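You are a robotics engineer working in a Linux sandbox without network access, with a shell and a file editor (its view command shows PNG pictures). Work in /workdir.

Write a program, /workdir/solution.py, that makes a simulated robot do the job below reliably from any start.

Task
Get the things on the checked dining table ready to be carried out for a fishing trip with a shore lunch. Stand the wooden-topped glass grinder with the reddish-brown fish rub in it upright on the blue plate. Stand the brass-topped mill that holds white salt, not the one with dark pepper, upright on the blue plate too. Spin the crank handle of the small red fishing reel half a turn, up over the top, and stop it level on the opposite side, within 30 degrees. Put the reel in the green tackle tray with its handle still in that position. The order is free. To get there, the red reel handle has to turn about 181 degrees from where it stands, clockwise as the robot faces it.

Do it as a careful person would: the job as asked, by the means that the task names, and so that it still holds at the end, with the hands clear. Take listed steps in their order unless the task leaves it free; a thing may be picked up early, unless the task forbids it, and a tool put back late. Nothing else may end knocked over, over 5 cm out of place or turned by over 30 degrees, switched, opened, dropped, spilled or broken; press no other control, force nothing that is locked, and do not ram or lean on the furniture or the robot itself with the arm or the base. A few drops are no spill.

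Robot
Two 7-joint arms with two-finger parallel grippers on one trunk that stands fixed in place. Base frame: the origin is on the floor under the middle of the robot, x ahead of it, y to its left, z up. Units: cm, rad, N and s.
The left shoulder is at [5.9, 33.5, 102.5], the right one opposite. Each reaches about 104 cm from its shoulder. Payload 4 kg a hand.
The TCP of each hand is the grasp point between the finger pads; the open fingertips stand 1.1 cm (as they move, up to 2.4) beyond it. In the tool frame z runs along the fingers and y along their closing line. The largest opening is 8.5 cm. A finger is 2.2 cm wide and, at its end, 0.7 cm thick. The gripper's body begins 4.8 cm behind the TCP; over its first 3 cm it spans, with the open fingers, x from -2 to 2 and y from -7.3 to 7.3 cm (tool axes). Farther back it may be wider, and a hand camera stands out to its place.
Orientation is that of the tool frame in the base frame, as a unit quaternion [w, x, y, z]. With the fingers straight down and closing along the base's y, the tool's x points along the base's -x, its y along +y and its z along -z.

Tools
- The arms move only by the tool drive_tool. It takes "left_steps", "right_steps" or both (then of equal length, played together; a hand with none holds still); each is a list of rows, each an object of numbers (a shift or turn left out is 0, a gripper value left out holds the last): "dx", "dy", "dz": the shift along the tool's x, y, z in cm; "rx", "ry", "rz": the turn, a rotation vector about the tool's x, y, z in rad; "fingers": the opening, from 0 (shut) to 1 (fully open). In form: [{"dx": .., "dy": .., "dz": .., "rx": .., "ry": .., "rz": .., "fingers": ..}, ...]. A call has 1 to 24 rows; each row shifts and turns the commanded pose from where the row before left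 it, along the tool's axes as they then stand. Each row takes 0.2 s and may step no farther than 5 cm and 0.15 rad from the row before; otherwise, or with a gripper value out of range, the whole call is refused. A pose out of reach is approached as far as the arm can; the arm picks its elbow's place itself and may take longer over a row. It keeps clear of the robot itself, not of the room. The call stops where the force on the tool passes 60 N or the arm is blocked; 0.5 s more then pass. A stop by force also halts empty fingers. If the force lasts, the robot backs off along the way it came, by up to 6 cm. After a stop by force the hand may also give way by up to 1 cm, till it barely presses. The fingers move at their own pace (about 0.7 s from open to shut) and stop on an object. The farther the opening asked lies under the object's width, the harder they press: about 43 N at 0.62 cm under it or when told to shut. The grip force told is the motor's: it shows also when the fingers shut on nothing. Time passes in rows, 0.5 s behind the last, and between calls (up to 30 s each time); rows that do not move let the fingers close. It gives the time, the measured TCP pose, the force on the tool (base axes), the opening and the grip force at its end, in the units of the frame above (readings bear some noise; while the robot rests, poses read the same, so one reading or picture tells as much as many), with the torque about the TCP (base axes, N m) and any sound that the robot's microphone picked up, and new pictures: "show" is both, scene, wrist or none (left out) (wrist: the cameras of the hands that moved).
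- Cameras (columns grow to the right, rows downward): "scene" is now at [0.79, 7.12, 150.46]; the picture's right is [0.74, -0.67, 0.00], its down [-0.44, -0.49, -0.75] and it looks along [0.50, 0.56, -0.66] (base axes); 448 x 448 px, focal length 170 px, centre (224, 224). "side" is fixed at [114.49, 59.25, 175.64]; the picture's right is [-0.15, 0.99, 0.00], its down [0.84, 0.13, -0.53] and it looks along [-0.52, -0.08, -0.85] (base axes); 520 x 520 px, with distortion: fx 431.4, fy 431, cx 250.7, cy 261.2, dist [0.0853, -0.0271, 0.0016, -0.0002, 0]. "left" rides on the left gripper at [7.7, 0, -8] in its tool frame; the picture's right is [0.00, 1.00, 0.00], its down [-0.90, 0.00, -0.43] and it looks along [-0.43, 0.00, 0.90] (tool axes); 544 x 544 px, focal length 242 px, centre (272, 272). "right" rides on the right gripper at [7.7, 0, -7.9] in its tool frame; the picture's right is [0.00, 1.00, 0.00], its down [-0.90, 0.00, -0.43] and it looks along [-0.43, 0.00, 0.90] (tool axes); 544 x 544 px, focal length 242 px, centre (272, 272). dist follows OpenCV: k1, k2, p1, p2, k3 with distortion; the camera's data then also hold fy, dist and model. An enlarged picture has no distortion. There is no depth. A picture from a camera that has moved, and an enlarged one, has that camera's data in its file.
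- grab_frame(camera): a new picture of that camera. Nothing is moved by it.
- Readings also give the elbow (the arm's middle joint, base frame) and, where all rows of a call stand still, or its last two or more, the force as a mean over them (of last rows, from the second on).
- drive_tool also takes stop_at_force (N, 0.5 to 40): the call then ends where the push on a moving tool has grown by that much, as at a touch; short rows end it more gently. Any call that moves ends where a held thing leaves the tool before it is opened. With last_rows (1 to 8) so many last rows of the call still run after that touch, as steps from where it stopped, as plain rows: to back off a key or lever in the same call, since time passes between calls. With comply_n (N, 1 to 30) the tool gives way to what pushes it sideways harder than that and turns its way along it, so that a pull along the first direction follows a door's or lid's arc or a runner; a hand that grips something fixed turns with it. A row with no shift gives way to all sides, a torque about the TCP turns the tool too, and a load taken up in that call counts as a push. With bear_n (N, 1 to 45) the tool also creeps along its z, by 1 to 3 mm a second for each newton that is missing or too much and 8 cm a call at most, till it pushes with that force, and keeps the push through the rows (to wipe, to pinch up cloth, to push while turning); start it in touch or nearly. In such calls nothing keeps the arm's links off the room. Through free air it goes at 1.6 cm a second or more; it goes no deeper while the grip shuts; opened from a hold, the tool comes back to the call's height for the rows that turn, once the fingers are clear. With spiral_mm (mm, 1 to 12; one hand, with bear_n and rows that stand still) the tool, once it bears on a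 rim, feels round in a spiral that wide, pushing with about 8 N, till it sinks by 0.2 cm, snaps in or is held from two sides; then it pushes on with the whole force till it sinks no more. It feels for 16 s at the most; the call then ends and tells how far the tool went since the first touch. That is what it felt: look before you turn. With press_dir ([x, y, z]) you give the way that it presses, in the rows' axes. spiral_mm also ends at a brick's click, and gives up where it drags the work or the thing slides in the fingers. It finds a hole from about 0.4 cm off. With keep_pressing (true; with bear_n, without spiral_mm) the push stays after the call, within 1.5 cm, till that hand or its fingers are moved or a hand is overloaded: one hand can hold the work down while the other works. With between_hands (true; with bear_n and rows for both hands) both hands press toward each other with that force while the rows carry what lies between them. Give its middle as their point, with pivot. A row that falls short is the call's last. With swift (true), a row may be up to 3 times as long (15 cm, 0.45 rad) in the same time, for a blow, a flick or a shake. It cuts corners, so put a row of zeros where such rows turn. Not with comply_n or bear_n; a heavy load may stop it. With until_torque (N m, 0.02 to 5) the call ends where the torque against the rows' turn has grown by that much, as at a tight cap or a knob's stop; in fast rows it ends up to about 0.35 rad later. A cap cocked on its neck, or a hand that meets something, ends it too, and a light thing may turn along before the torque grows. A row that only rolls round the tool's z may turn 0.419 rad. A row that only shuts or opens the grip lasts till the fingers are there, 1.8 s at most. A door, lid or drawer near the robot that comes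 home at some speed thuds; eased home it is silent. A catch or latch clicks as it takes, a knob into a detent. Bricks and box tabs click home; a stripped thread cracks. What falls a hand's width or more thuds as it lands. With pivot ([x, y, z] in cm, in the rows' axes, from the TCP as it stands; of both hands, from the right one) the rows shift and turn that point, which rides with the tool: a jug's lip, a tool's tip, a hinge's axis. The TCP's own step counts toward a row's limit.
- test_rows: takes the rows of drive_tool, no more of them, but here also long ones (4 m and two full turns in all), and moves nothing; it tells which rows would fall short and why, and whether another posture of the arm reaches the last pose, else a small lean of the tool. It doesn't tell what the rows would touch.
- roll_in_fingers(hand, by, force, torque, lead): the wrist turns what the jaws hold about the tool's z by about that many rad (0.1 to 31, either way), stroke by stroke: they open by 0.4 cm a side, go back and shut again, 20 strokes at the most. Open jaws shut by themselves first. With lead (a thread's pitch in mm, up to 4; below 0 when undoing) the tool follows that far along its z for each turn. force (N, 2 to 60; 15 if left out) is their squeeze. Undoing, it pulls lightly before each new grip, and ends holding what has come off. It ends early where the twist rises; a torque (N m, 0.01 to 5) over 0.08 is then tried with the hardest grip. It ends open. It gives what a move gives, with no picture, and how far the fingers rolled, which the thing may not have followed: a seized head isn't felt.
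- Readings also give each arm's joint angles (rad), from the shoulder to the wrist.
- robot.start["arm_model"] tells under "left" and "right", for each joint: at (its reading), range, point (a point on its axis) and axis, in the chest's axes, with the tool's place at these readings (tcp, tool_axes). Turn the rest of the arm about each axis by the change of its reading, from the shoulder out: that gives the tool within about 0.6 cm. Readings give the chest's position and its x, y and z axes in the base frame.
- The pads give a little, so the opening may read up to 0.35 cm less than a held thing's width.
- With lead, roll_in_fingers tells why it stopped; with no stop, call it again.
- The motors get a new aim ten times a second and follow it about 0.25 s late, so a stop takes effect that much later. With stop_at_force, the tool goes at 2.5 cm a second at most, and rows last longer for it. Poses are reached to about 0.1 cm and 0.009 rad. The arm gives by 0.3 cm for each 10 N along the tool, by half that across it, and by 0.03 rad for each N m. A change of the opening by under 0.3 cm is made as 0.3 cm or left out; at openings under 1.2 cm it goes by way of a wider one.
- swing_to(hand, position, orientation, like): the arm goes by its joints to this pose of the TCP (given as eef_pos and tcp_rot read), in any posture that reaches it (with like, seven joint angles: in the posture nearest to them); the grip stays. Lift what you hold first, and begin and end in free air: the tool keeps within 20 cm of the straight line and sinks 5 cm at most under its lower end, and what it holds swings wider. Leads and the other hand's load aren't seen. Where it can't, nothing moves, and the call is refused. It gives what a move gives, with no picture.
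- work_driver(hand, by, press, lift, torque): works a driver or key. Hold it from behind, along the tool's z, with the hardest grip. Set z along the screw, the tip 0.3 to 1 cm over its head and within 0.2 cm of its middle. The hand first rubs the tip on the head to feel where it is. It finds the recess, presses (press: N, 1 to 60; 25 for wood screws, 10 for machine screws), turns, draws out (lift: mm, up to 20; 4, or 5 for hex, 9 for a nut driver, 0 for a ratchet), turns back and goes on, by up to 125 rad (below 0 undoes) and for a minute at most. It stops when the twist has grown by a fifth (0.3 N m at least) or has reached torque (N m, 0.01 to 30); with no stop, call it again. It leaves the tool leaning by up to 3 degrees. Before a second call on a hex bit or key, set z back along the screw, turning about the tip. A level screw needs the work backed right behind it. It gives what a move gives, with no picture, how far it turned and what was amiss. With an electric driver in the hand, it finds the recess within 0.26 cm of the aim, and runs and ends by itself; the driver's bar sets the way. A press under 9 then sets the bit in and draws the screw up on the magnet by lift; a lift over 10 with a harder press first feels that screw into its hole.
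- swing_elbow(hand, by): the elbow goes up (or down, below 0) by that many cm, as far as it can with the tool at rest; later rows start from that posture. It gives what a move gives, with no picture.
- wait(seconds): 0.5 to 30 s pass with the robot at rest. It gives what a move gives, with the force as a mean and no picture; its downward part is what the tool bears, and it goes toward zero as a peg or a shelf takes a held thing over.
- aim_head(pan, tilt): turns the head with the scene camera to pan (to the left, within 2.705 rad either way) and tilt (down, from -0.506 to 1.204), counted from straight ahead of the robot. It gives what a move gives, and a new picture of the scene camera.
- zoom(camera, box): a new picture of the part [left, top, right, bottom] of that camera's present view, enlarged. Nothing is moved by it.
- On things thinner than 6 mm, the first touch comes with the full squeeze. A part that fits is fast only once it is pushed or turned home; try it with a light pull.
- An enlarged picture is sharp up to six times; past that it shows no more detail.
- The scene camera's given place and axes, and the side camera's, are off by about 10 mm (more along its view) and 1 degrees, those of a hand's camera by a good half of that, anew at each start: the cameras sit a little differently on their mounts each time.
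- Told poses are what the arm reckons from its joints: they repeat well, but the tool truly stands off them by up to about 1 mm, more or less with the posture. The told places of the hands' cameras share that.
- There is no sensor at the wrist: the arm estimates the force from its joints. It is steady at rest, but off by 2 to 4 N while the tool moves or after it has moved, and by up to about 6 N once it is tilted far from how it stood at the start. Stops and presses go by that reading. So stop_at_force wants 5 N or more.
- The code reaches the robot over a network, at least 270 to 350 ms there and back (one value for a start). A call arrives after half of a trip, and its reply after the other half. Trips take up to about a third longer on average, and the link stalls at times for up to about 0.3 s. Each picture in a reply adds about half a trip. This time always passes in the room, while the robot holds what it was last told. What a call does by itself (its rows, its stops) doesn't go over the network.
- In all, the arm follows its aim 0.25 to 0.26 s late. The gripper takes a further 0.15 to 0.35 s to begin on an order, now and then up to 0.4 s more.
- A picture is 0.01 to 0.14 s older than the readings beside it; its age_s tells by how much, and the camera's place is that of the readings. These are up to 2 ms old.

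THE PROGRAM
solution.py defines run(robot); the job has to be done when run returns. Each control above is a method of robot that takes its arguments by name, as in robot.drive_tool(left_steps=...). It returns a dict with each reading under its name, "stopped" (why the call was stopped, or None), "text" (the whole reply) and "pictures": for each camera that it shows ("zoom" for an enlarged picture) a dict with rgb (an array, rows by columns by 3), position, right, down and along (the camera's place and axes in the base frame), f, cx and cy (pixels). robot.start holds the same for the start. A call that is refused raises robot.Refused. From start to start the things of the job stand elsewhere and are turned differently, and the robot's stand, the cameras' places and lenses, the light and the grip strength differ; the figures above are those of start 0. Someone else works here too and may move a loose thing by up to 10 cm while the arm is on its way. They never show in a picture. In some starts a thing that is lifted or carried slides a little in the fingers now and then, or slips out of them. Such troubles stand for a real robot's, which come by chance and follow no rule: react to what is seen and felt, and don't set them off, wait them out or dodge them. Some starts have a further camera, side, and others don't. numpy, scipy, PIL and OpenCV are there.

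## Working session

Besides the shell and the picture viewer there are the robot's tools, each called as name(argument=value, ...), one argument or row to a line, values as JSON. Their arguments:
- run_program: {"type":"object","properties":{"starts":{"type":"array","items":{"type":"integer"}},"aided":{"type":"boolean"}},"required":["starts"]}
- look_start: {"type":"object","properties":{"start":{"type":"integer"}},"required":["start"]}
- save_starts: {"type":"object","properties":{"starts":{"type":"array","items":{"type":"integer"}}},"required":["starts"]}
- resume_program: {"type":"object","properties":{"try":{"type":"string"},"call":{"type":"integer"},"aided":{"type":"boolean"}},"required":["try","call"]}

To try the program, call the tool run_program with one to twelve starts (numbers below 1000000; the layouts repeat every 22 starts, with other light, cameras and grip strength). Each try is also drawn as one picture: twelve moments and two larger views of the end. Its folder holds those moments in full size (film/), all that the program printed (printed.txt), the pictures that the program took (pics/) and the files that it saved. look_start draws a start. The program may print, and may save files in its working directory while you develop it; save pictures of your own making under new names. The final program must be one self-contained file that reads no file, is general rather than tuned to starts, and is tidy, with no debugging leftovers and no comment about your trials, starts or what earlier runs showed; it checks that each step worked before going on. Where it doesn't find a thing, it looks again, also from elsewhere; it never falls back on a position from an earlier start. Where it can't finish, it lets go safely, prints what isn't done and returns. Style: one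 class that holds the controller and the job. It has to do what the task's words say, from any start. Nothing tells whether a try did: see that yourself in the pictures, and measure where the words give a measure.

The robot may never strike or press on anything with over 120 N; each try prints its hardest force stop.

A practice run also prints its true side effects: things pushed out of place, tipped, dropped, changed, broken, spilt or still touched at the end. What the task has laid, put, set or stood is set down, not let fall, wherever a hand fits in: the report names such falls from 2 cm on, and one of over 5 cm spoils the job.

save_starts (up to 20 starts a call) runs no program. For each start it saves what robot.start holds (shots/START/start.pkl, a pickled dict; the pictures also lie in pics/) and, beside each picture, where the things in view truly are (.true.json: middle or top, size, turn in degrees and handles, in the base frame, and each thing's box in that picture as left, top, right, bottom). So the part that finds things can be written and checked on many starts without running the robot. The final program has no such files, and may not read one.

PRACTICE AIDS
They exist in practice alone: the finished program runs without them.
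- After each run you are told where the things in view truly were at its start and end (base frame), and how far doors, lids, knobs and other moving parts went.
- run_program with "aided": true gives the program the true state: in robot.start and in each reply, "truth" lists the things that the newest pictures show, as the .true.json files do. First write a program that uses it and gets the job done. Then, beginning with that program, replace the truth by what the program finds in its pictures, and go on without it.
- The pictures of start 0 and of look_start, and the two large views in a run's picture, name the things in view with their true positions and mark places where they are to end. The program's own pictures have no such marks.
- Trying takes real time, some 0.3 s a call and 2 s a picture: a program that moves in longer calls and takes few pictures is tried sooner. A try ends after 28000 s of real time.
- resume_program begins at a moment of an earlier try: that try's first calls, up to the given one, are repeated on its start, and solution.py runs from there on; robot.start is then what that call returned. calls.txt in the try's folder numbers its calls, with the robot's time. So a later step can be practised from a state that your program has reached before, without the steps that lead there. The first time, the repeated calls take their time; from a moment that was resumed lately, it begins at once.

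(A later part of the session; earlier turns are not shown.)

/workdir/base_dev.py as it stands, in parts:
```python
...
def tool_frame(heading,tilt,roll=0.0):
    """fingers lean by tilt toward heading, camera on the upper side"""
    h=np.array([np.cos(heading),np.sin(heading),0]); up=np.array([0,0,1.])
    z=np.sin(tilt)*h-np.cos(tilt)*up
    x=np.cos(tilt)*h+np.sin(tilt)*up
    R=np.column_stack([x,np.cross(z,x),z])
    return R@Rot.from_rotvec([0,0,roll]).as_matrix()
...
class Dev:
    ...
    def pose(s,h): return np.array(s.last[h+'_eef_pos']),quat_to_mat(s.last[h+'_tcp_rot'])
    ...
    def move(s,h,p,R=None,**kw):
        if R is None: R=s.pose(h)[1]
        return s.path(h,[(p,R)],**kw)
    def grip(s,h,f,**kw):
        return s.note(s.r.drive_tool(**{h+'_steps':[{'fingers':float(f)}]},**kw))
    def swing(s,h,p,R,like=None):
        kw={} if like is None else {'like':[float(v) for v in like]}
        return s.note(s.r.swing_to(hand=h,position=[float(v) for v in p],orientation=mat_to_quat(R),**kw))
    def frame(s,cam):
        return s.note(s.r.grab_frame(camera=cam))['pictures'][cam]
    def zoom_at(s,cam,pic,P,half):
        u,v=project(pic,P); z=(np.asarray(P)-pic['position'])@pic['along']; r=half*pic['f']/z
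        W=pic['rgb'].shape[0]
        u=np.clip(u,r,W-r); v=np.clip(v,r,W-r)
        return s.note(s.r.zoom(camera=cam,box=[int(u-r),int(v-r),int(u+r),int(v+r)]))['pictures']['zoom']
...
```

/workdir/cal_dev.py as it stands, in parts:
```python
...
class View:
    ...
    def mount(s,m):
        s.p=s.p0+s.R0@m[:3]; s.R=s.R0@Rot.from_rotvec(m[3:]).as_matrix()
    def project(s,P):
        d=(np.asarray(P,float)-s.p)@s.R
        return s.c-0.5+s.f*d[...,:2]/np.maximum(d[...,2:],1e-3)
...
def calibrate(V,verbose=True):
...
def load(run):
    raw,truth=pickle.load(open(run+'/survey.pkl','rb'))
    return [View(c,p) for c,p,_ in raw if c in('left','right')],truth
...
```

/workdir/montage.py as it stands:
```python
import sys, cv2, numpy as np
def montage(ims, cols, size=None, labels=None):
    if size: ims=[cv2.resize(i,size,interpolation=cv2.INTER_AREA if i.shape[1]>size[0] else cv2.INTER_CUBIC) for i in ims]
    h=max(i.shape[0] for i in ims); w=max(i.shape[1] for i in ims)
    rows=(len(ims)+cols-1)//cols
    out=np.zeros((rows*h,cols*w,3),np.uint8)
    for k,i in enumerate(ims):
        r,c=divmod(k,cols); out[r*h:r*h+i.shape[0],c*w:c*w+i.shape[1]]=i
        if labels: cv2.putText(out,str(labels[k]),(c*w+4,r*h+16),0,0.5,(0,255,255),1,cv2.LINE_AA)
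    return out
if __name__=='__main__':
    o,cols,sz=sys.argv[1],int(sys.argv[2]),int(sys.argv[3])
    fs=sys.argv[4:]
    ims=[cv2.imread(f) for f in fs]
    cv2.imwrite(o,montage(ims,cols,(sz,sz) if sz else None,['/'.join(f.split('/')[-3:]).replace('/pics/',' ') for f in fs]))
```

View /workdir/v/a.png

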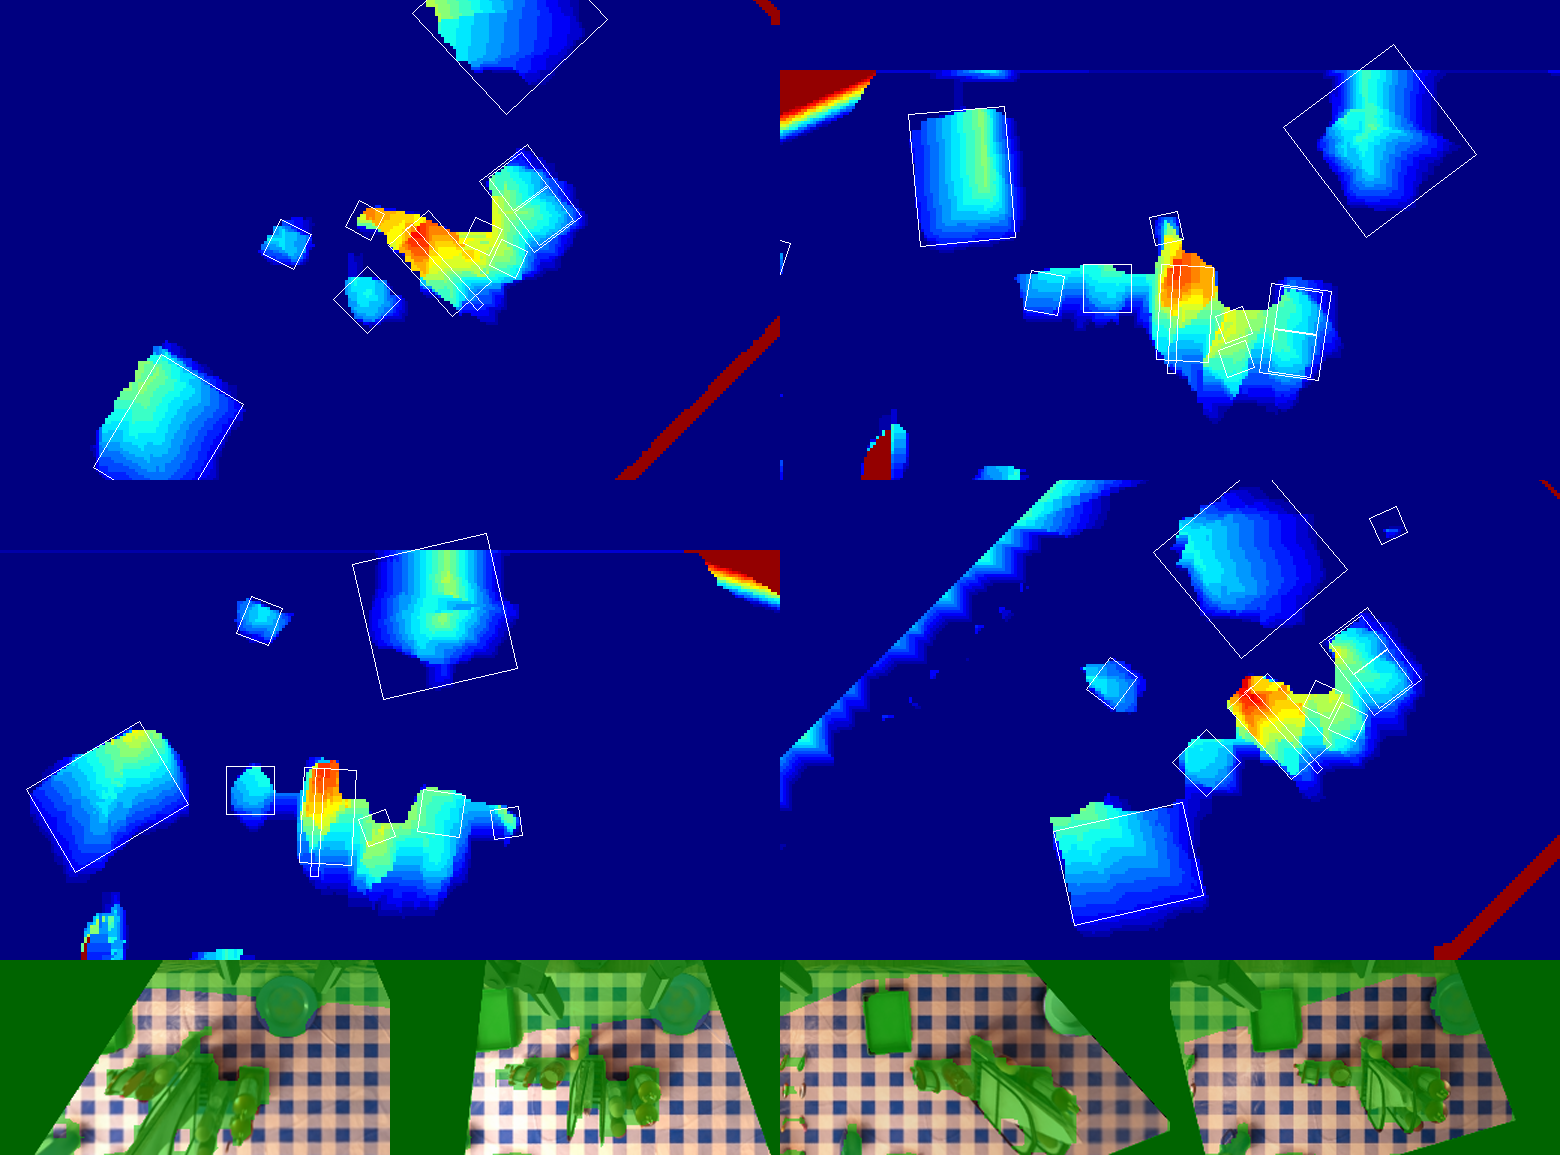

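```bash
cd /workdir; cat base_dev.py > solution.py; cat >> solution.py <<'E'
SH={'left':np.array([5.9,33.5,102.5]),'right':np.array([5.9,-33.5,102.5])}
def unit(a): return np.array([np.cos(a),np.sin(a),0])
def run(robot):
    d=Dev(robot); W=unit(0)*85; up=np.array([0,0,1.])
    az={h:np.arctan2(*(W-SH[h])[1::-1]) for h in SH}
    def camera_pose(h,a,r,z,heading,tilt):
        R=tool_frame(heading,tilt); c=SH[h]+r*unit(a); c[2]=z
        return c-R@np.array([7.7,0,-8]),R
    def like(h,a): return [a*(-1 if h=='left' else 1),0.4,0,1.6,0,0.3,0]
    sign={'left':1,'right':-1}; park={}
    plan=[(0.75,62,120,0.25,0.7),(0.4,56,114,0.15,0.95),(0.35,72,122,0.0,0.55),(-0.05,70,118,0.3,0.65),(-0.05,58,122,0.05,0.75)]
    for h in SH:
        p,R=d.pose(h); d.move(h,[p[0],p[1],max(p[2],110)])
    for h in SH:
        da,r,z,dh,tilt=plan[0]; s=sign[h]
        park[h]=camera_pose(h,az[h]+s*da,r,z,az[h]+s*dh,tilt)
        r=d.swing(h,*park[h],like=like(h,az[h]+s*da)); print(h,r['time'],r[h+'_joint angles'],r['stopped'])
    views=[]; close=[]
    for h in SH:
        s=sign[h]
        for k,(da,r,z,dh,tilt) in enumerate(plan):
            P=camera_pose(h,az[h]+s*da,r,z,az[h]+s*dh,tilt)
            rep=d.move(h,*P,step=4.8,turn=0.14)
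            print(h,k,rep['time'],np.round(d.pose(h)[0]-P[0],2),rep[h+'_joint angles'])
            pic=d.frame(h); views.append((h,pic,d.pose(h)))
        d.move(h,*park[h],step=4.8,turn=0.14)
    T={k:np.array(v['centre']) for k,v in d.truth.items()}
    def shot(h,name,P,half):
        pic=d.frame(h); close.append((name,h,pic,d.pose(h),dict(d.truth)))
        if half: close.append((name+'z',h,d.zoom_at(h,pic,P,half),d.pose(h),dict(d.truth)))
    def probe(h,tag,p,R,o=1):
        d.move(h,p,R); d.grip(h,0); print(tag,d.last[h+'_finger_gap'],d.last[h+'_grip_force']); shot(h,tag,p,0); d.grip(h,o)
    h='left'; g=T['spice grinder']; m=T['brass salt mill']
    R=tool_frame(-0.25,1.05)
    d.move(h,g-R[:,2]*14+8*up,R); d.move(h,g-R[:,2]*14+2*up,R); shot(h,'g',g,8)
    for z in(86.5,85,83.5,81.5): probe(h,'g%g'%z,[g[0],g[1],z],R)
    d.move(h,g-R[:,2]*14+8*up,R)
    R=tool_frame(0,1.15)
    d.move(h,m-R[:,2]*12+14*up,R); shot(h,'plate',T['enamel plate'],0); d.move(h,m-R[:,2]*12,R); shot(h,'m',m,8)
    for z in(82.5,81.5,80.5): probe(h,'m%g'%z,[m[0]-.3,m[1],z],R)
    d.move(h,m-R[:,2]*12,R); d.move(h,m-R[:,2]*12+20*up,R); d.move(h,*park[h])
    R=tool_frame(0,0.6); d.move(h,T['enamel plate']-R[:,2]*10+12*up,R); shot(h,'p',T['enamel plate'],14)
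    R=tool_frame(0,0.3); c=T['enamel plate']*[1,1,0]
    for r in (0,5,6.5,8,9.5):
        d.move(h,c+[-3*0,-r,82],R,fingers=0); rep=d.move(h,c+[0,-r,77],R,step=0.3,stop_at_force=6); print('plate',r,d.pose(h)[0],rep[h+'_force']); d.move(h,d.pose(h)[0]+2*up)
    d.move(h,c+[0,-16,84],R); rep=d.move(h,c+[0,-16,77],R,step=0.3,stop_at_force=6); print('table',d.pose(h)[0],rep[h+'_force']); d.move(h,d.pose(h)[0]+25*up,fingers=1); d.move(h,*park[h])
    h='right'; c=T['casting reel']; yaw=np.radians(d.truth['casting reel']['yaw']); Y=unit(yaw+np.pi/2); X=unit(yaw); c[2]=80
    R=tool_frame(yaw+np.pi/2,1.1); d.move(h,c-R[:,2]*12+12*up,R); d.move(h,c-R[:,2]*12,R); shot(h,'r1',c,7)
    R=tool_frame(yaw+np.pi/2,0.3); d.move(h,c-R[:,2]*12,R); shot(h,'r2',c,7)
    R=tool_frame(yaw+np.pi/2,0.0); d.move(h,c+10*up,R)
    probe(h,'rx',c+0.6*up,R); probe(h,'rxhigh',c+2.5*up,R); probe(h,'rxdisc',c+0.6*up+1.5*Y,R)
    d.move(h,c+10*up,R); R=tool_frame(yaw+np.pi,0.0); d.move(h,c+10*up,R); shot(h,'r3',c,7)
    probe(h,'ry',c+3.2*up,R); d.move(h,c+15*up,R)
    R=tool_frame(0,0.6); d.move(h,T['sorting tray']-R[:,2]*10+12*up,R); shot(h,'t',T['sorting tray'],15)
    pickle.dump((views,d.truth),open('survey.pkl','wb')); pickle.dump(close,open('close.pkl','wb'))
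E
```

```text
(no output)
```

run_program(
  starts=[8],
  aided=true,
)

```text
start 8: the program ran to its end; ended at 198 s after 121 calls; force stops 0; side effects: none; picture: runs/007_start8/film.png
truly, at the start (base frame, cm): spice grinder middle [73.5, 15.1, 81.8], turned -55.0 degrees; enamel plate middle [75.8, 39.1, 77.1], turned -69.0 degrees; brass salt mill middle [98.8, 18.4, 82.7], turned -8.0 degrees; red reel handle middle [59.0, -7.1, 80.0], turned to 88.9 degrees (shut 0.0, open 360.0); casting reel middle [63.1, -9.0, 79.3], turned -105.0 degrees; sorting tray middle [73.5, -33.0, 77.5], turned -47.0 degrees
truly, at the end (base frame, cm): spice grinder middle [73.5, 15.1, 81.8], turned -55.0 degrees; enamel plate middle [75.8, 39.1, 77.1], turned -69.0 degrees; brass salt mill middle [98.9, 18.4, 82.7], turned -8.0 degrees; red reel handle middle [59.4, -6.8, 79.9], turned to 84.1 degrees (shut 0.0, open 360.0); casting reel middle [63.4, -9.0, 79.3], turned -107.0 degrees; sorting tray middle [73.5, -33.0, 77.5], turned -47.0 degrees; candle glass middle [95.0, -13.3, 79.6], turned 0.0 degrees; crankbait lure middle [88.0, -61.0, 77.1], turned -18.0 degrees; pack of napkins middle [100.3, -2.2, 87.4], turned -3.0 degrees
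truly, parts that move: red reel handle turns from 0 (shut) to 360 (open) degrees: 88.9 at the start, 84.1 to 88.9 on the way, 84.1 at the end
left 8.6 [-1.021, 0.445, -0.665, 1.485, -0.188, 0.719, 0.742] None
right 14.8 [-1.033, 0.452, -0.689, 1.482, -0.159, 0.719, 0.716] None
left 0 15.8 [-0.02  0.03  0.03] [-1.023, 0.445, -0.665, 1.485, -0.188, 0.719, 0.742]
left 1 18.2 [-0.11 -0.05 -0.06] [-0.913, 0.449, -0.969, 2.04, -0.34, -0.075, 0.773]
left 2 20.8 [ 0.08  0.01 -0.04] [-0.215, 0.611, -0.297, 0.969, -0.049, 1.07, 0.426]
left 3 23.5 [-0.06 -0.09  0.04] [0.618, 0.511, 0.072, 1.302, 0.351, 0.761, -0.651]
left 4 25.6 [0.02 0.02 0.06] [0.431, 0.168, -0.073, 1.738, 0.234, 0.506, -0.309]
right 0 29.9 [-0.02  0.   -0.  ] [-1.042, 0.459, -0.698, 1.477, -0.166, 0.73, 0.73]
right 1 33.0 [ 0.09 -0.05 -0.05] [-0.913, 0.456, -0.972, 2.044, -0.34, -0.091, 0.782]
right 2 35.6 [ 0.03 -0.01 -0.02] [-0.216, 0.611, -0.295, 0.97, -0.056, 1.072, 0.426]
right 3 38.5 [-0.05 -0.03 -0.02] [0.618, 0.515, 0.072, 1.295, 0.347, 0.771, -0.644]
right 4 41.3 [ 0.03  0.06 -0.08] [0.44, 0.168, -0.065, 1.749, 0.243, 0.489, -0.319]
g86.5 4.69 35.6
g85 4.69 36.9
g83.5 4.69 37.2
g81.5 4.69 37.7
m82.5 6.93 37.4
m81.5 6.93 37.6
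m80.5 6.93 37.9
stopped stopped in row 13 (left hand): the force on the tool changed by as much as was asked; the commanded pose now lies on the row's line, as far along as the tool got
plate 0 [75.85 39.07 79.11] [0.2, 0.4, 0.2]
stopped stopped in row 12 (left hand): the force on the tool changed by as much as was asked; the commanded pose now lies on the row's line, as far along as the tool got
plate 5 [75.72 34.07 79.12] [0.5, 0.0, 0.1]
stopped stopped in row 12 (left hand): the force on the tool changed by as much as was asked; the commanded pose now lies on the row's line, as far along as the tool got
plate 6.5 [75.77 32.66 79.12] [0.5, -1.1, 1.1]
stopped stopped in row 10 (left hand): the force on the tool changed by as much as was asked; the commanded pose now lies on the row's line, as far along as the tool got
plate 8 [75.88 31.12 80.11] [-0.1, -0.1, 1.4]
stopped stopped in row 12 (left hand): the force on the tool changed by as much as was asked; the commanded pose now lies on the row's line, as far along as the tool got
plate 9.5 [75.95 29.45 79.91] [0.8, 0.2, 4.5]
stopped stopped in row 7 (left hand): the force on the tool changed by as much as was asked; the commanded pose now lies on the row's line, as far along as the tool got
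table [75.88 23.05 82.82] [0.2, 1.0, 1.4]
rx 4.58 35.5
rxhigh 0.0 28.1
rxdisc 5.42 37.9
ry 0.0 30.8
```

```bash
cd /workdir; cat > show_close.py <<'E'
import pickle,sys,cv2
from montage import montage
c=pickle.load(open(sys.argv[1]+'/close.pkl','rb'))
D={a[0]:a for a in c}
for n in sys.argv[2:]: print(n,D[n][3][0],D[n][4]['casting reel']['centre'],D[n][4]['casting reel']['tilt'])
cv2.imwrite('v/a.png',montage([D[n][2]['rgb'][:,:,::-1] for n in sys.argv[2:]],4,(390,390),sys.argv[2:]))
E
python3 show_close.py runs/007_start8 rx rxhigh rxdisc ry g g85 m m81.5 pz tz r1z r2z
```

```text
rx [63.15 -9.06 80.7 ] [63.1, -9.0, 79.4] 0
rxhigh [63.52 -8.74 84.21] [63.4, -8.7, 79.3] 0
rxdisc [64.08 -9.63 78.97] [63.4, -9.0, 79.4] 0
ry [63.13 -8.99 90.06] [63.4, -9.0, 79.3] 0
g [61.77 18.08 90.84] [63.1, -9.0, 79.3] 0
g85 [73.46 15.05 85.04] [63.1, -9.0, 79.3] 0
m [87.94 18.37 87.72] [63.1, -9.0, 79.3] 0
m81.5 [98.56 18.41 81.42] [63.1, -9.0, 79.3] 0
pz [70.05 39.31 97.24] [63.1, -9.0, 79.3] 0
tz [ 67.79 -33.04  97.79] [63.4, -9.0, 79.3] 0
r1z [52.76 -6.18 85.42] [63.1, -9.0, 79.3] 0
r2z [59.63 -8.09 91.56] [63.1, -9.0, 79.3] 0
```

View /workdir/v/a.png

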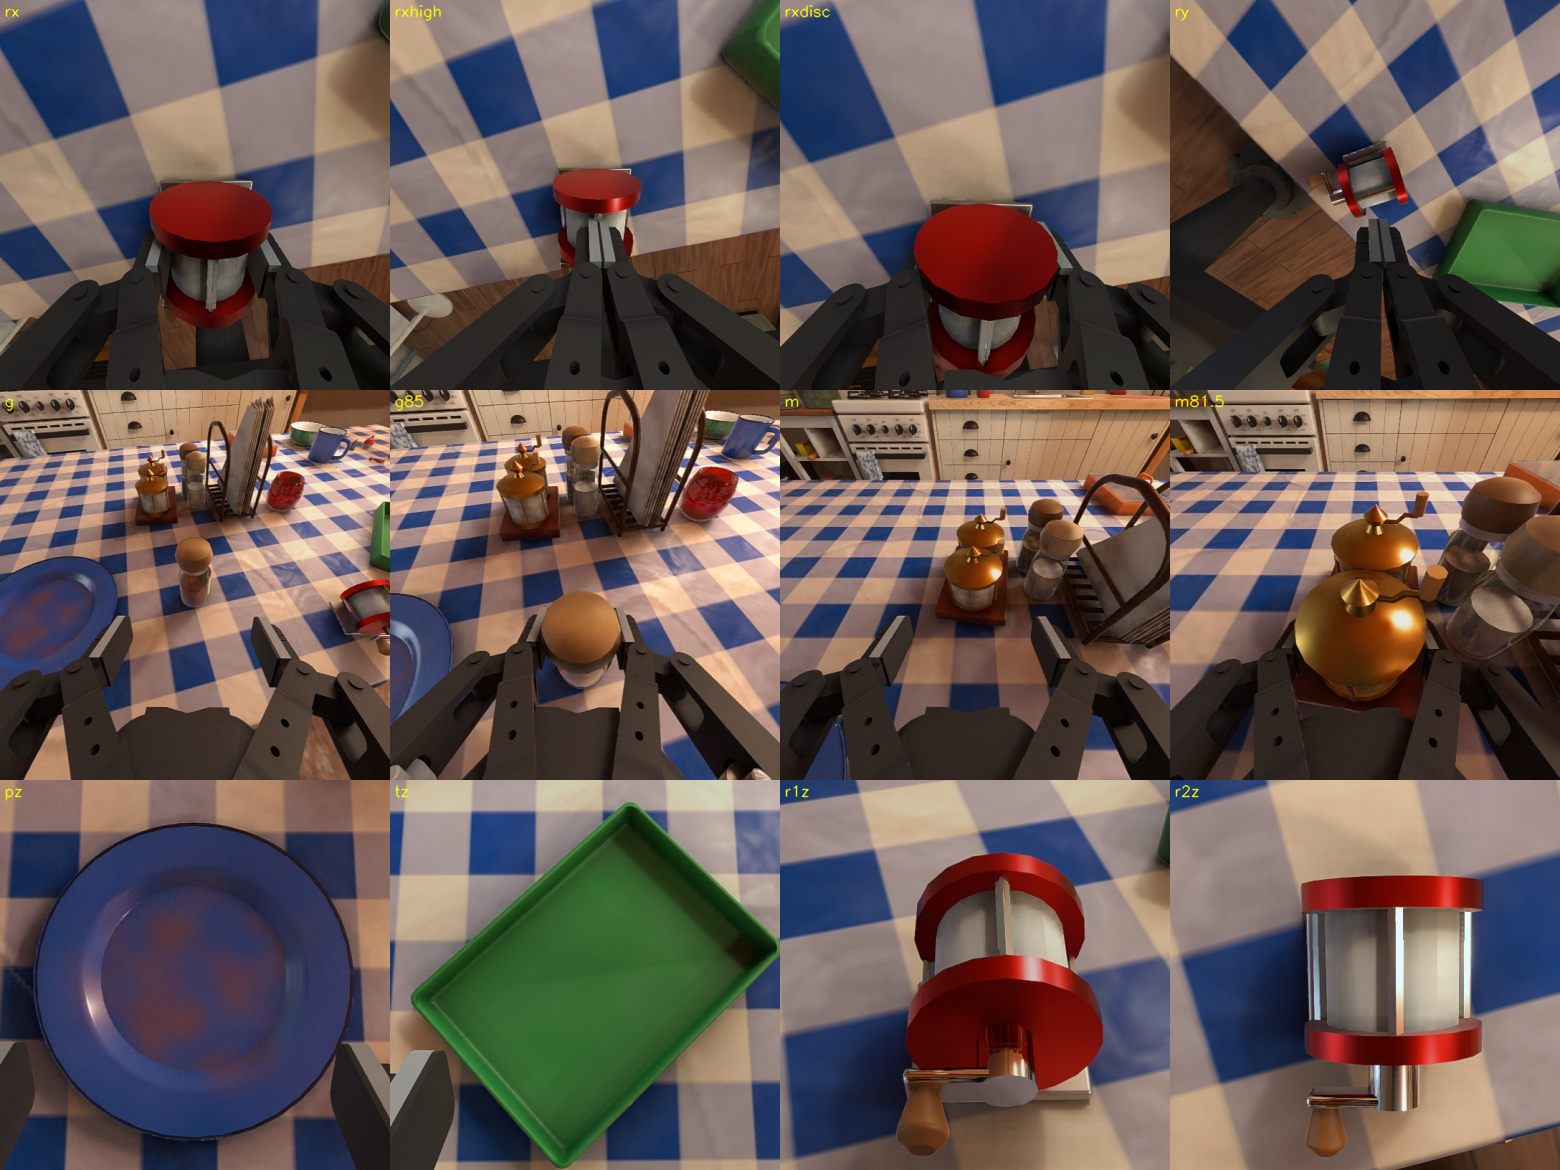

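```bash
cd /workdir; sed -n 88,121p runs/007_start8/calls.txt | tr '\n' ';'; cat base_dev.py > solution.py; cat >> solution.py <<'E'
def unit(a): return np.array([np.cos(a),np.sin(a),0])
def run(robot):
    d=Dev(robot); up=np.array([0,0,1.]); h='right'
    c=np.array([63.1,-9,80]); yaw=np.radians(-105); Y=unit(yaw+np.pi/2)
    def show(tag):
        extra=[l for l in d.last['text'].split('\n') if not l.startswith(('left_','right_','chest','head','time'))]
        print(tag,d.last['time'],d.last[h+'_eef_pos'],d.last[h+'_joint angles'],d.last[h+'_force'],d.last[h+'_finger_gap'],extra)
    def probe(h,tag,p,R,o=1):
        d.move(h,p,R); show(tag+' moved'); d.grip(h,0); show('shut'); d.grip(h,o); show('open')
    show('start')
    R=tool_frame(yaw+np.pi/2,0.0); d.move(h,c+10*up,R); show('above')
    probe(h,'rx',c+0.6*up,R); probe(h,'rxhigh',c+2.5*up,R); probe(h,'rxdisc',c+0.6*up+1.5*Y,R)
    d.move(h,c+10*up,R); show('up'); R=tool_frame(yaw+np.pi,0.0); d.move(h,c+10*up,R); show('turned')
    probe(h,'ry',c+3.2*up,R)
E
```

```text
88 145.1 s drive_tool;89 148.5 s drive_tool;90 153.3 s drive_tool;91 155.7 s drive_tool;92 156.0 s grab_frame;93 156.4 s zoom;94 159.4 s drive_tool;95 159.8 s grab_frame;96 160.2 s zoom;97 161.9 s drive_tool;98 163.3 s drive_tool;99 165.6 s drive_tool;100 165.9 s grab_frame;101 167.5 s drive_tool;102 168.5 s drive_tool;103 170.6 s drive_tool;104 170.9 s grab_frame;105 174.0 s drive_tool;106 175.1 s drive_tool;107 177.2 s drive_tool;108 177.6 s grab_frame;109 180.0 s drive_tool;110 182.1 s drive_tool;111 186.4 s drive_tool;112 186.7 s grab_frame;113 187.2 s zoom;114 188.3 s drive_tool;115 190.3 s drive_tool;116 190.7 s grab_frame;117 192.8 s drive_tool;118 193.8 s drive_tool;119 196.5 s drive_tool;120 196.8 s grab_frame;121 197.3 s zoom;
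```

resume_program(
  try="runs/007_start8",
  call=96,
)

```text
start 8: the program ran to its end; ended at 188 s after 15 calls; force stops 0; side effects: none; picture: runs/008_start8/film.png
truly, at the start (base frame, cm): spice grinder middle [73.5, 15.1, 81.8], turned -55.0 degrees; enamel plate middle [75.8, 39.1, 77.1], turned -69.0 degrees; brass salt mill middle [98.8, 18.4, 82.7], turned -8.0 degrees; red reel handle middle [59.0, -7.1, 80.0], turned to 88.9 degrees (shut 0.0, open 360.0); casting reel middle [63.1, -9.0, 79.3], turned -105.0 degrees; sorting tray middle [73.5, -33.0, 77.5], turned -47.0 degrees
truly, at the end (base frame, cm): spice grinder middle [73.5, 15.1, 81.8], turned -55.0 degrees; enamel plate middle [75.8, 39.1, 77.1], turned -69.0 degrees; brass salt mill middle [98.9, 18.4, 82.7], turned -8.0 degrees; red reel handle middle [59.3, -6.9, 79.9], turned to 84.9 degrees (shut 0.0, open 360.0); casting reel middle [63.3, -9.0, 79.3], turned -107.0 degrees; sorting tray middle [73.5, -33.0, 77.5], turned -47.0 degrees; candle glass middle [95.0, -13.3, 79.6], turned 0.0 degrees; pack of napkins middle [100.3, -2.2, 87.4], turned -3.0 degrees; pack of napkins middle [100.3, -0.3, 87.4], turned -3.0 degrees; napkin holder middle [99.3, -0.4, 84.5], turned -3.0 degrees; salt grinder middle [101.2, 7.8, 81.8], turned 20.0 degrees
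truly, parts that move: red reel handle turns from 0 (shut) to 360 (open) degrees: 88.9 at the start, 84.9 to 88.9 on the way, 84.9 at the end
4] [0.155, 1.03, -0.559, 1.103, -2.621, -1.138, 2.183] [-0.2, 0.7, -1.6] 8.47 ["right joints allow a turn about the tool's z of: [5.411, -1.047]"]
rxhigh moved 168.5 [63.05, -8.97, 82.47] [0.161, 1.009, -0.565, 1.086, -2.625, -1.18, 2.175] [-0.3, 0.1, -1.6] 8.47 ["right joints allow a turn about the tool's z of: [5.411, -1.047]"]
shut 170.9 [63.39, -8.77, 84.19] [0.155, 0.993, -0.581, 1.065, -2.63, -1.208, 2.182] [-0.7, 0.8, 0.5] 0.0 ["right joints allow a turn about the tool's z of: [5.411, -1.047]", 'stopped in row 1 (right hand): the held thing left the tool; the commanded pose is now the measured one']
open 172.9 [63.41, -8.79, 84.01] [0.154, 0.997, -0.581, 1.061, -2.628, -1.208, 2.182] [0.1, 0.3, -1.3] 8.5 ["right joints allow a turn about the tool's z of: [5.411, -1.047]"]
rxdisc moved 174.1 [64.54, -9.44, 80.65] [0.15, 1.058, -0.574, 1.044, -2.597, -1.173, 2.196] [0.0, 0.2, 0.7] 8.5 ["right joints allow a turn about the tool's z of: [5.411, -1.047]"]
shut 176.2 [64.59, -9.4, 80.72] [0.15, 1.056, -0.574, 1.045, -2.597, -1.171, 2.194] [-1.0, -1.1, 2.2] 6.19 ["right joints allow a turn about the tool's z of: [5.411, -1.047]"]
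open 177.8 [64.59, -9.42, 80.61] [0.15, 1.058, -0.574, 1.047, -2.595, -1.168, 2.192] [-0.4, 1.3, -1.5] 8.5 ["right joints allow a turn about the tool's z of: [5.411, -1.047]"]
up 179.4 [63.11, -8.96, 90.04] [0.161, 0.934, -0.599, 0.986, -2.658, -1.344, 2.218] [-0.4, 2.8, -0.4] 8.5 ["right joints allow a turn about the tool's z of: [5.411, -1.047]"]
turned 182.9 [63.13, -9.03, 89.93] [0.012, 1.419, -1.894, 0.981, -1.524, -1.92, 3.056] [-0.3, -1.8, -1.0] 8.5 ['right hand out of reach, approached as far as the arm can: row 11 (row 11: joint 7 at its end (1 is at the shoulder); short by 0.0 cm and 0.122 rad)', "right joints allow a turn about the tool's z of: [6.109, 0.0]"]
ry moved 183.9 [63.12, -8.99, 89.98] [0.012, 1.417, -1.892, 0.979, -1.525, -1.92, 3.054] [-0.3, -1.8, -0.9] 8.5 ['right hand out of reach, approached as far as the arm can: row 1 (row 1: joint 7 at its end (1 is at the shoulder); short by 2.2 cm and 0.122 rad)', "right joints allow a turn about the tool's z of: [6.109, 0.0]"]
shut 186.1 [63.11, -8.99, 89.96] [0.012, 1.417, -1.89, 0.979, -1.525, -1.92, 3.061] [-0.8, -1.2, -0.8] 0.0 ["right joints allow a turn about the tool's z of: [6.109, 0.0]"]
open 188.1 [63.12, -9.0, 89.96] [0.012, 1.417, -1.89, 0.979, -1.525, -1.92, 3.061] [-0.9, -1.1, -0.8] 8.5 ["right joints allow a turn about the tool's z of: [6.109, 0.0]"]
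```

```bash
cd /workdir; cat > dims.py <<'E'
from cal_dev import *
run='runs/007_start8'
V,truth=load(run); x,P=calibrate(V); M={'left':x[:6],'right':x[6:12]}
C={a[0]:a for a in pickle.load(open(run+'/close.pkl','rb'))}
a=np.linspace(0,2*np.pi,48)
def ringz(r,z): return np.c_[r*np.cos(a),r*np.sin(a),z+0*a]
def ringy(r,y,x=0): return np.c_[x+r*np.cos(a),y+0*a,4+r*np.sin(a)]
def rect(w,h,z): return np.array([[w,h,z],[-w,h,z],[-w,-h,z],[w,-h,z],[w,h,z]])
mod={'casting reel':[ringy(2.75,y) for y in(-2.8,-1.9,1.9,2.8)]+[ringy(.75,-4.6),ringy(.72,-6.1,-2.3),ringy(.35,-6.7,-2.3),ringy(.35,-4.8,-2.3),rect(3.3,2.8,0.4)],
'spice grinder':[ringz(2.2,0),ringz(2.4,1),ringz(2.4,6),ringz(1.9,8.3),ringz(2.4,10.3),ringz(1.9,11.2),ringz(.1,11.7)],
'brass salt mill':[ringz(3.4,0),ringz(3.5,5.3),ringz(3.5,5.8),ringz(1,7.4),ringz(.1,9.5)],
'enamel plate':[ringz(11.5,2.2),ringz(8.6,1.8),ringz(7,.5)],
'sorting tray':[rect(11,8,3),rect(10.4,7.4,.7)]}
ims=[]
for n,o in [('r1z','casting reel'),('r2z','casting reel'),('gz','spice grinder'),('mz','brass salt mill'),('pz','enamel plate'),('tz','sorting tray')]:
    _,h,pic,pose,tr=C[n]; v=View(h,pic); v.mount(M[h]); t=tr[o]
    R=Rot.from_euler('z',t['yaw'],degrees=True).as_matrix(); p=np.r_[t['centre'][:2],t['foot_top_z'][0]]
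    im=pic['rgb'][:,:,::-1].copy()
    for r in mod[o]: cv2.polylines(im,[np.round(v.project(p+r@R.T)*8).astype(np.int32)],False,(0,255,255) ,1,cv2.LINE_8,3)
    ims.append(im)
cv2.imwrite('v/a.png',montage(ims,3))
E
python3 dims.py
```

```text
[41, 42, 42, 41, 51, 44, 43, 34, 36, 52] 4.99899979991996
3.0 1036 0.04
1.5 1085 0.04
0.6 1085 0.04
['left', 'right'] [[ 0.45  0.14 -0.65  0.12 -0.34 -0.11]
 [-0.9   0.16  1.21  0.08 -0.02  0.3 ]] 76.05234137173159
```

View /workdir/v/a.png

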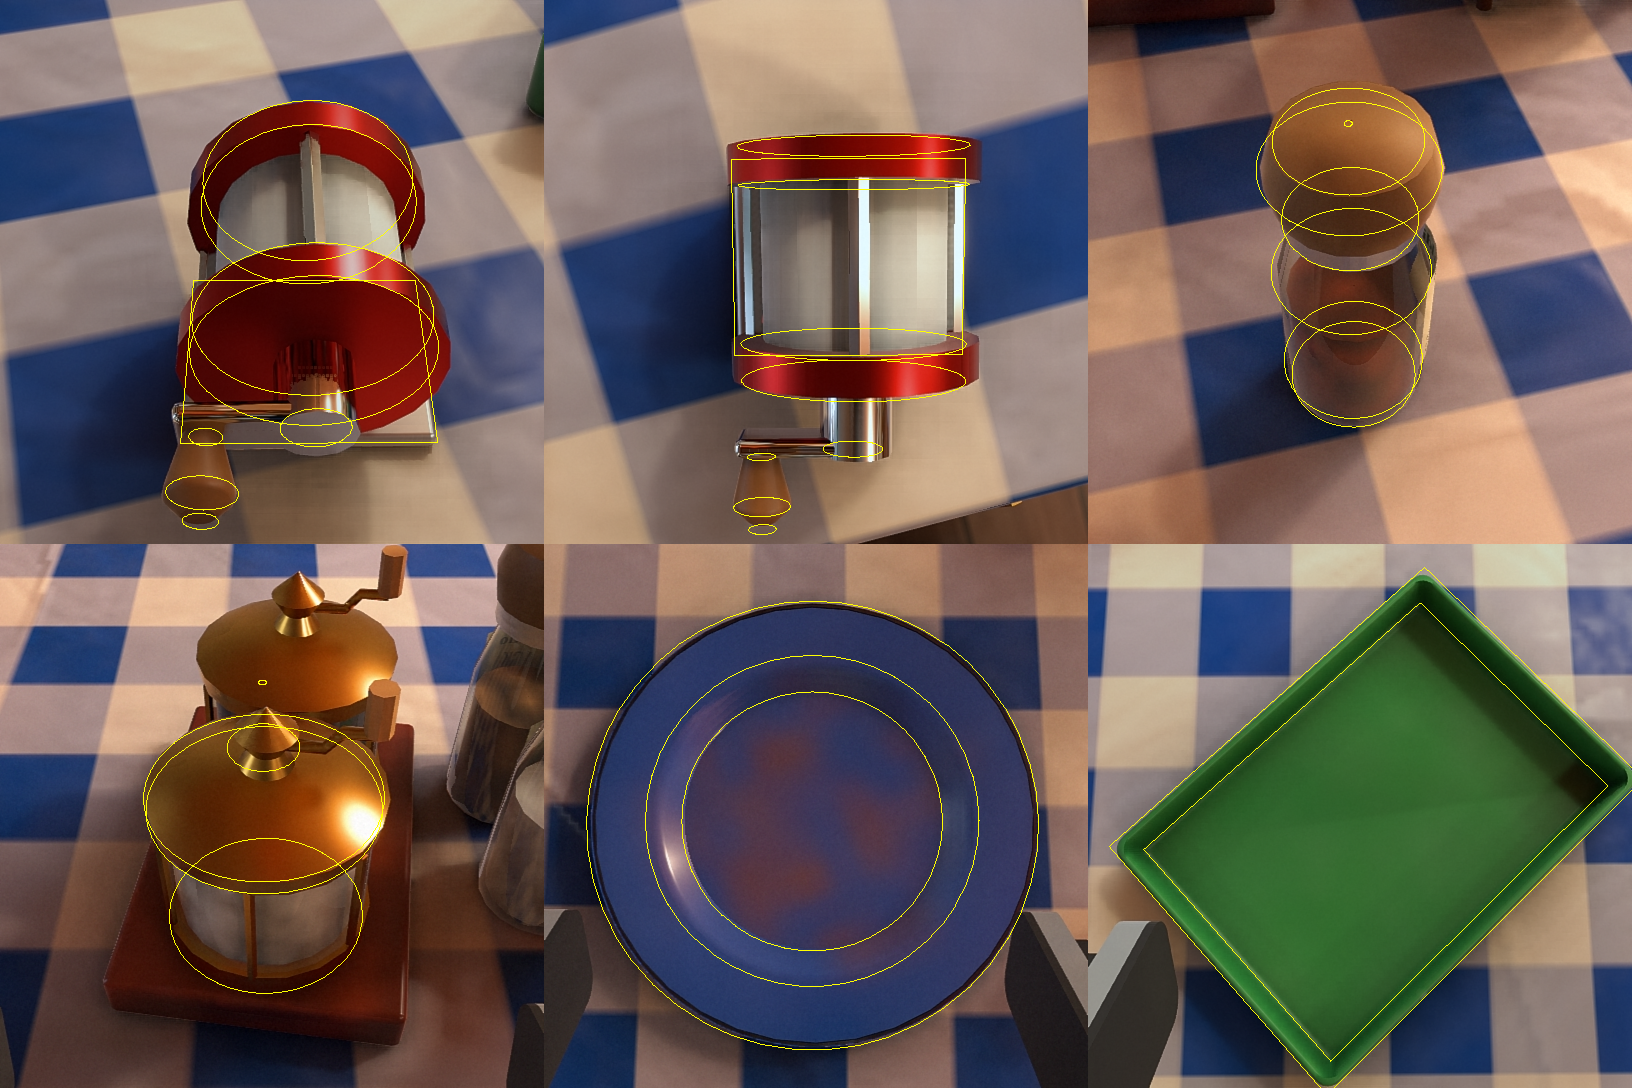

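```bash
cd /workdir; cat base_dev.py > solution.py; cat >> solution.py <<'E'
SH={'left':np.array([5.9,33.5,102.5]),'right':np.array([5.9,-33.5,102.5])}
def unit(a): return np.array([np.cos(a),np.sin(a),0])
def run(robot):
    d=Dev(robot); pan=robot.start['head pan, tilt'][0]; W=unit(0.8 if pan>0.6 else 0)*85; up=np.array([0,0,1.])
    az={h:np.arctan2(*(W-SH[h])[1::-1]) for h in SH}
    def camera_pose(h,a,r,z,heading,tilt):
        R=tool_frame(heading,tilt); c=SH[h]+r*unit(a); c[2]=z
        return c-R@np.array([7.7,0,-8]),R
    def like(h,a): return [a*(-1 if h=='left' else 1),0.4,0,1.6,0,0.3,0]
    sign={'left':1,'right':-1}; park={}
    plan=[(0.75,62,120,0.25,0.7),(0.4,56,114,0.15,0.95),(0.35,72,122,0.0,0.55),(-0.05,70,118,0.3,0.65),(-0.05,58,122,0.05,0.75)]
    for h in SH:
        p,R=d.pose(h); d.move(h,[p[0],p[1],max(p[2],110)])
    for h in SH:
        da,r,z,dh,tilt=plan[0]; s=sign[h]
        park[h]=camera_pose(h,az[h]+s*da,r,z,az[h]+s*dh,tilt)
        r=d.swing(h,*park[h],like=like(h,az[h]+s*da))
    views=[]; close=[]
    for h in SH:
        s=sign[h]
        for k,(da,r,z,dh,tilt) in enumerate(plan):
            P=camera_pose(h,az[h]+s*da,r,z,az[h]+s*dh,tilt)
            if k: rep=d.move(h,*P,step=4.8,turn=0.14)
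            pic=d.frame(h); views.append((h,pic,d.pose(h)))
        d.move(h,*park[h],step=4.8,turn=0.14)
    truth0=dict(d.truth)
    def shot(h,name):
        pic=d.frame(h); close.append((name,h,pic,d.pose(h),dict(d.truth)))
    def visit(h,name,z,looks):
        c=np.array(d.truth[name]['centre']); c[2]=z; a=np.arctan2(*(c-SH[h])[1::-1])
        for k,(da,tilt,back) in enumerate(looks):
            R=tool_frame(a+da,tilt); p=c-R[:,2]*back
            if k==0: d.move(h,[p[0],p[1],max(104,p[2])],R,step=4.8)
            d.move(h,p,R,step=4.8); shot(h,name)
        d.move(h,[p[0],p[1],106],R,step=4.8)
    visit('left','spice grinder',87,[(0,0.85,24),(0,0.85,12)])
    visit('left','brass salt mill',84,[(0.15,1.0,26),(0,1.1,13)])
    visit('left','enamel plate',80,[(0,0.9,20)])
    h='left' if pan>0.6 else 'right'
    if h=='right': d.move('left',*park['left'],step=4.8)
    visit(h,'casting reel',82,[(-0.3,0.9,22),(0.3,0.8,14),(0,0.7,9)])
    visit(h,'sorting tray',80,[(0,0.8,18)])
    pickle.dump((views,truth0),open('survey.pkl','wb')); pickle.dump(close,open('close.pkl','wb'))
E
```

```text
(no output)
```

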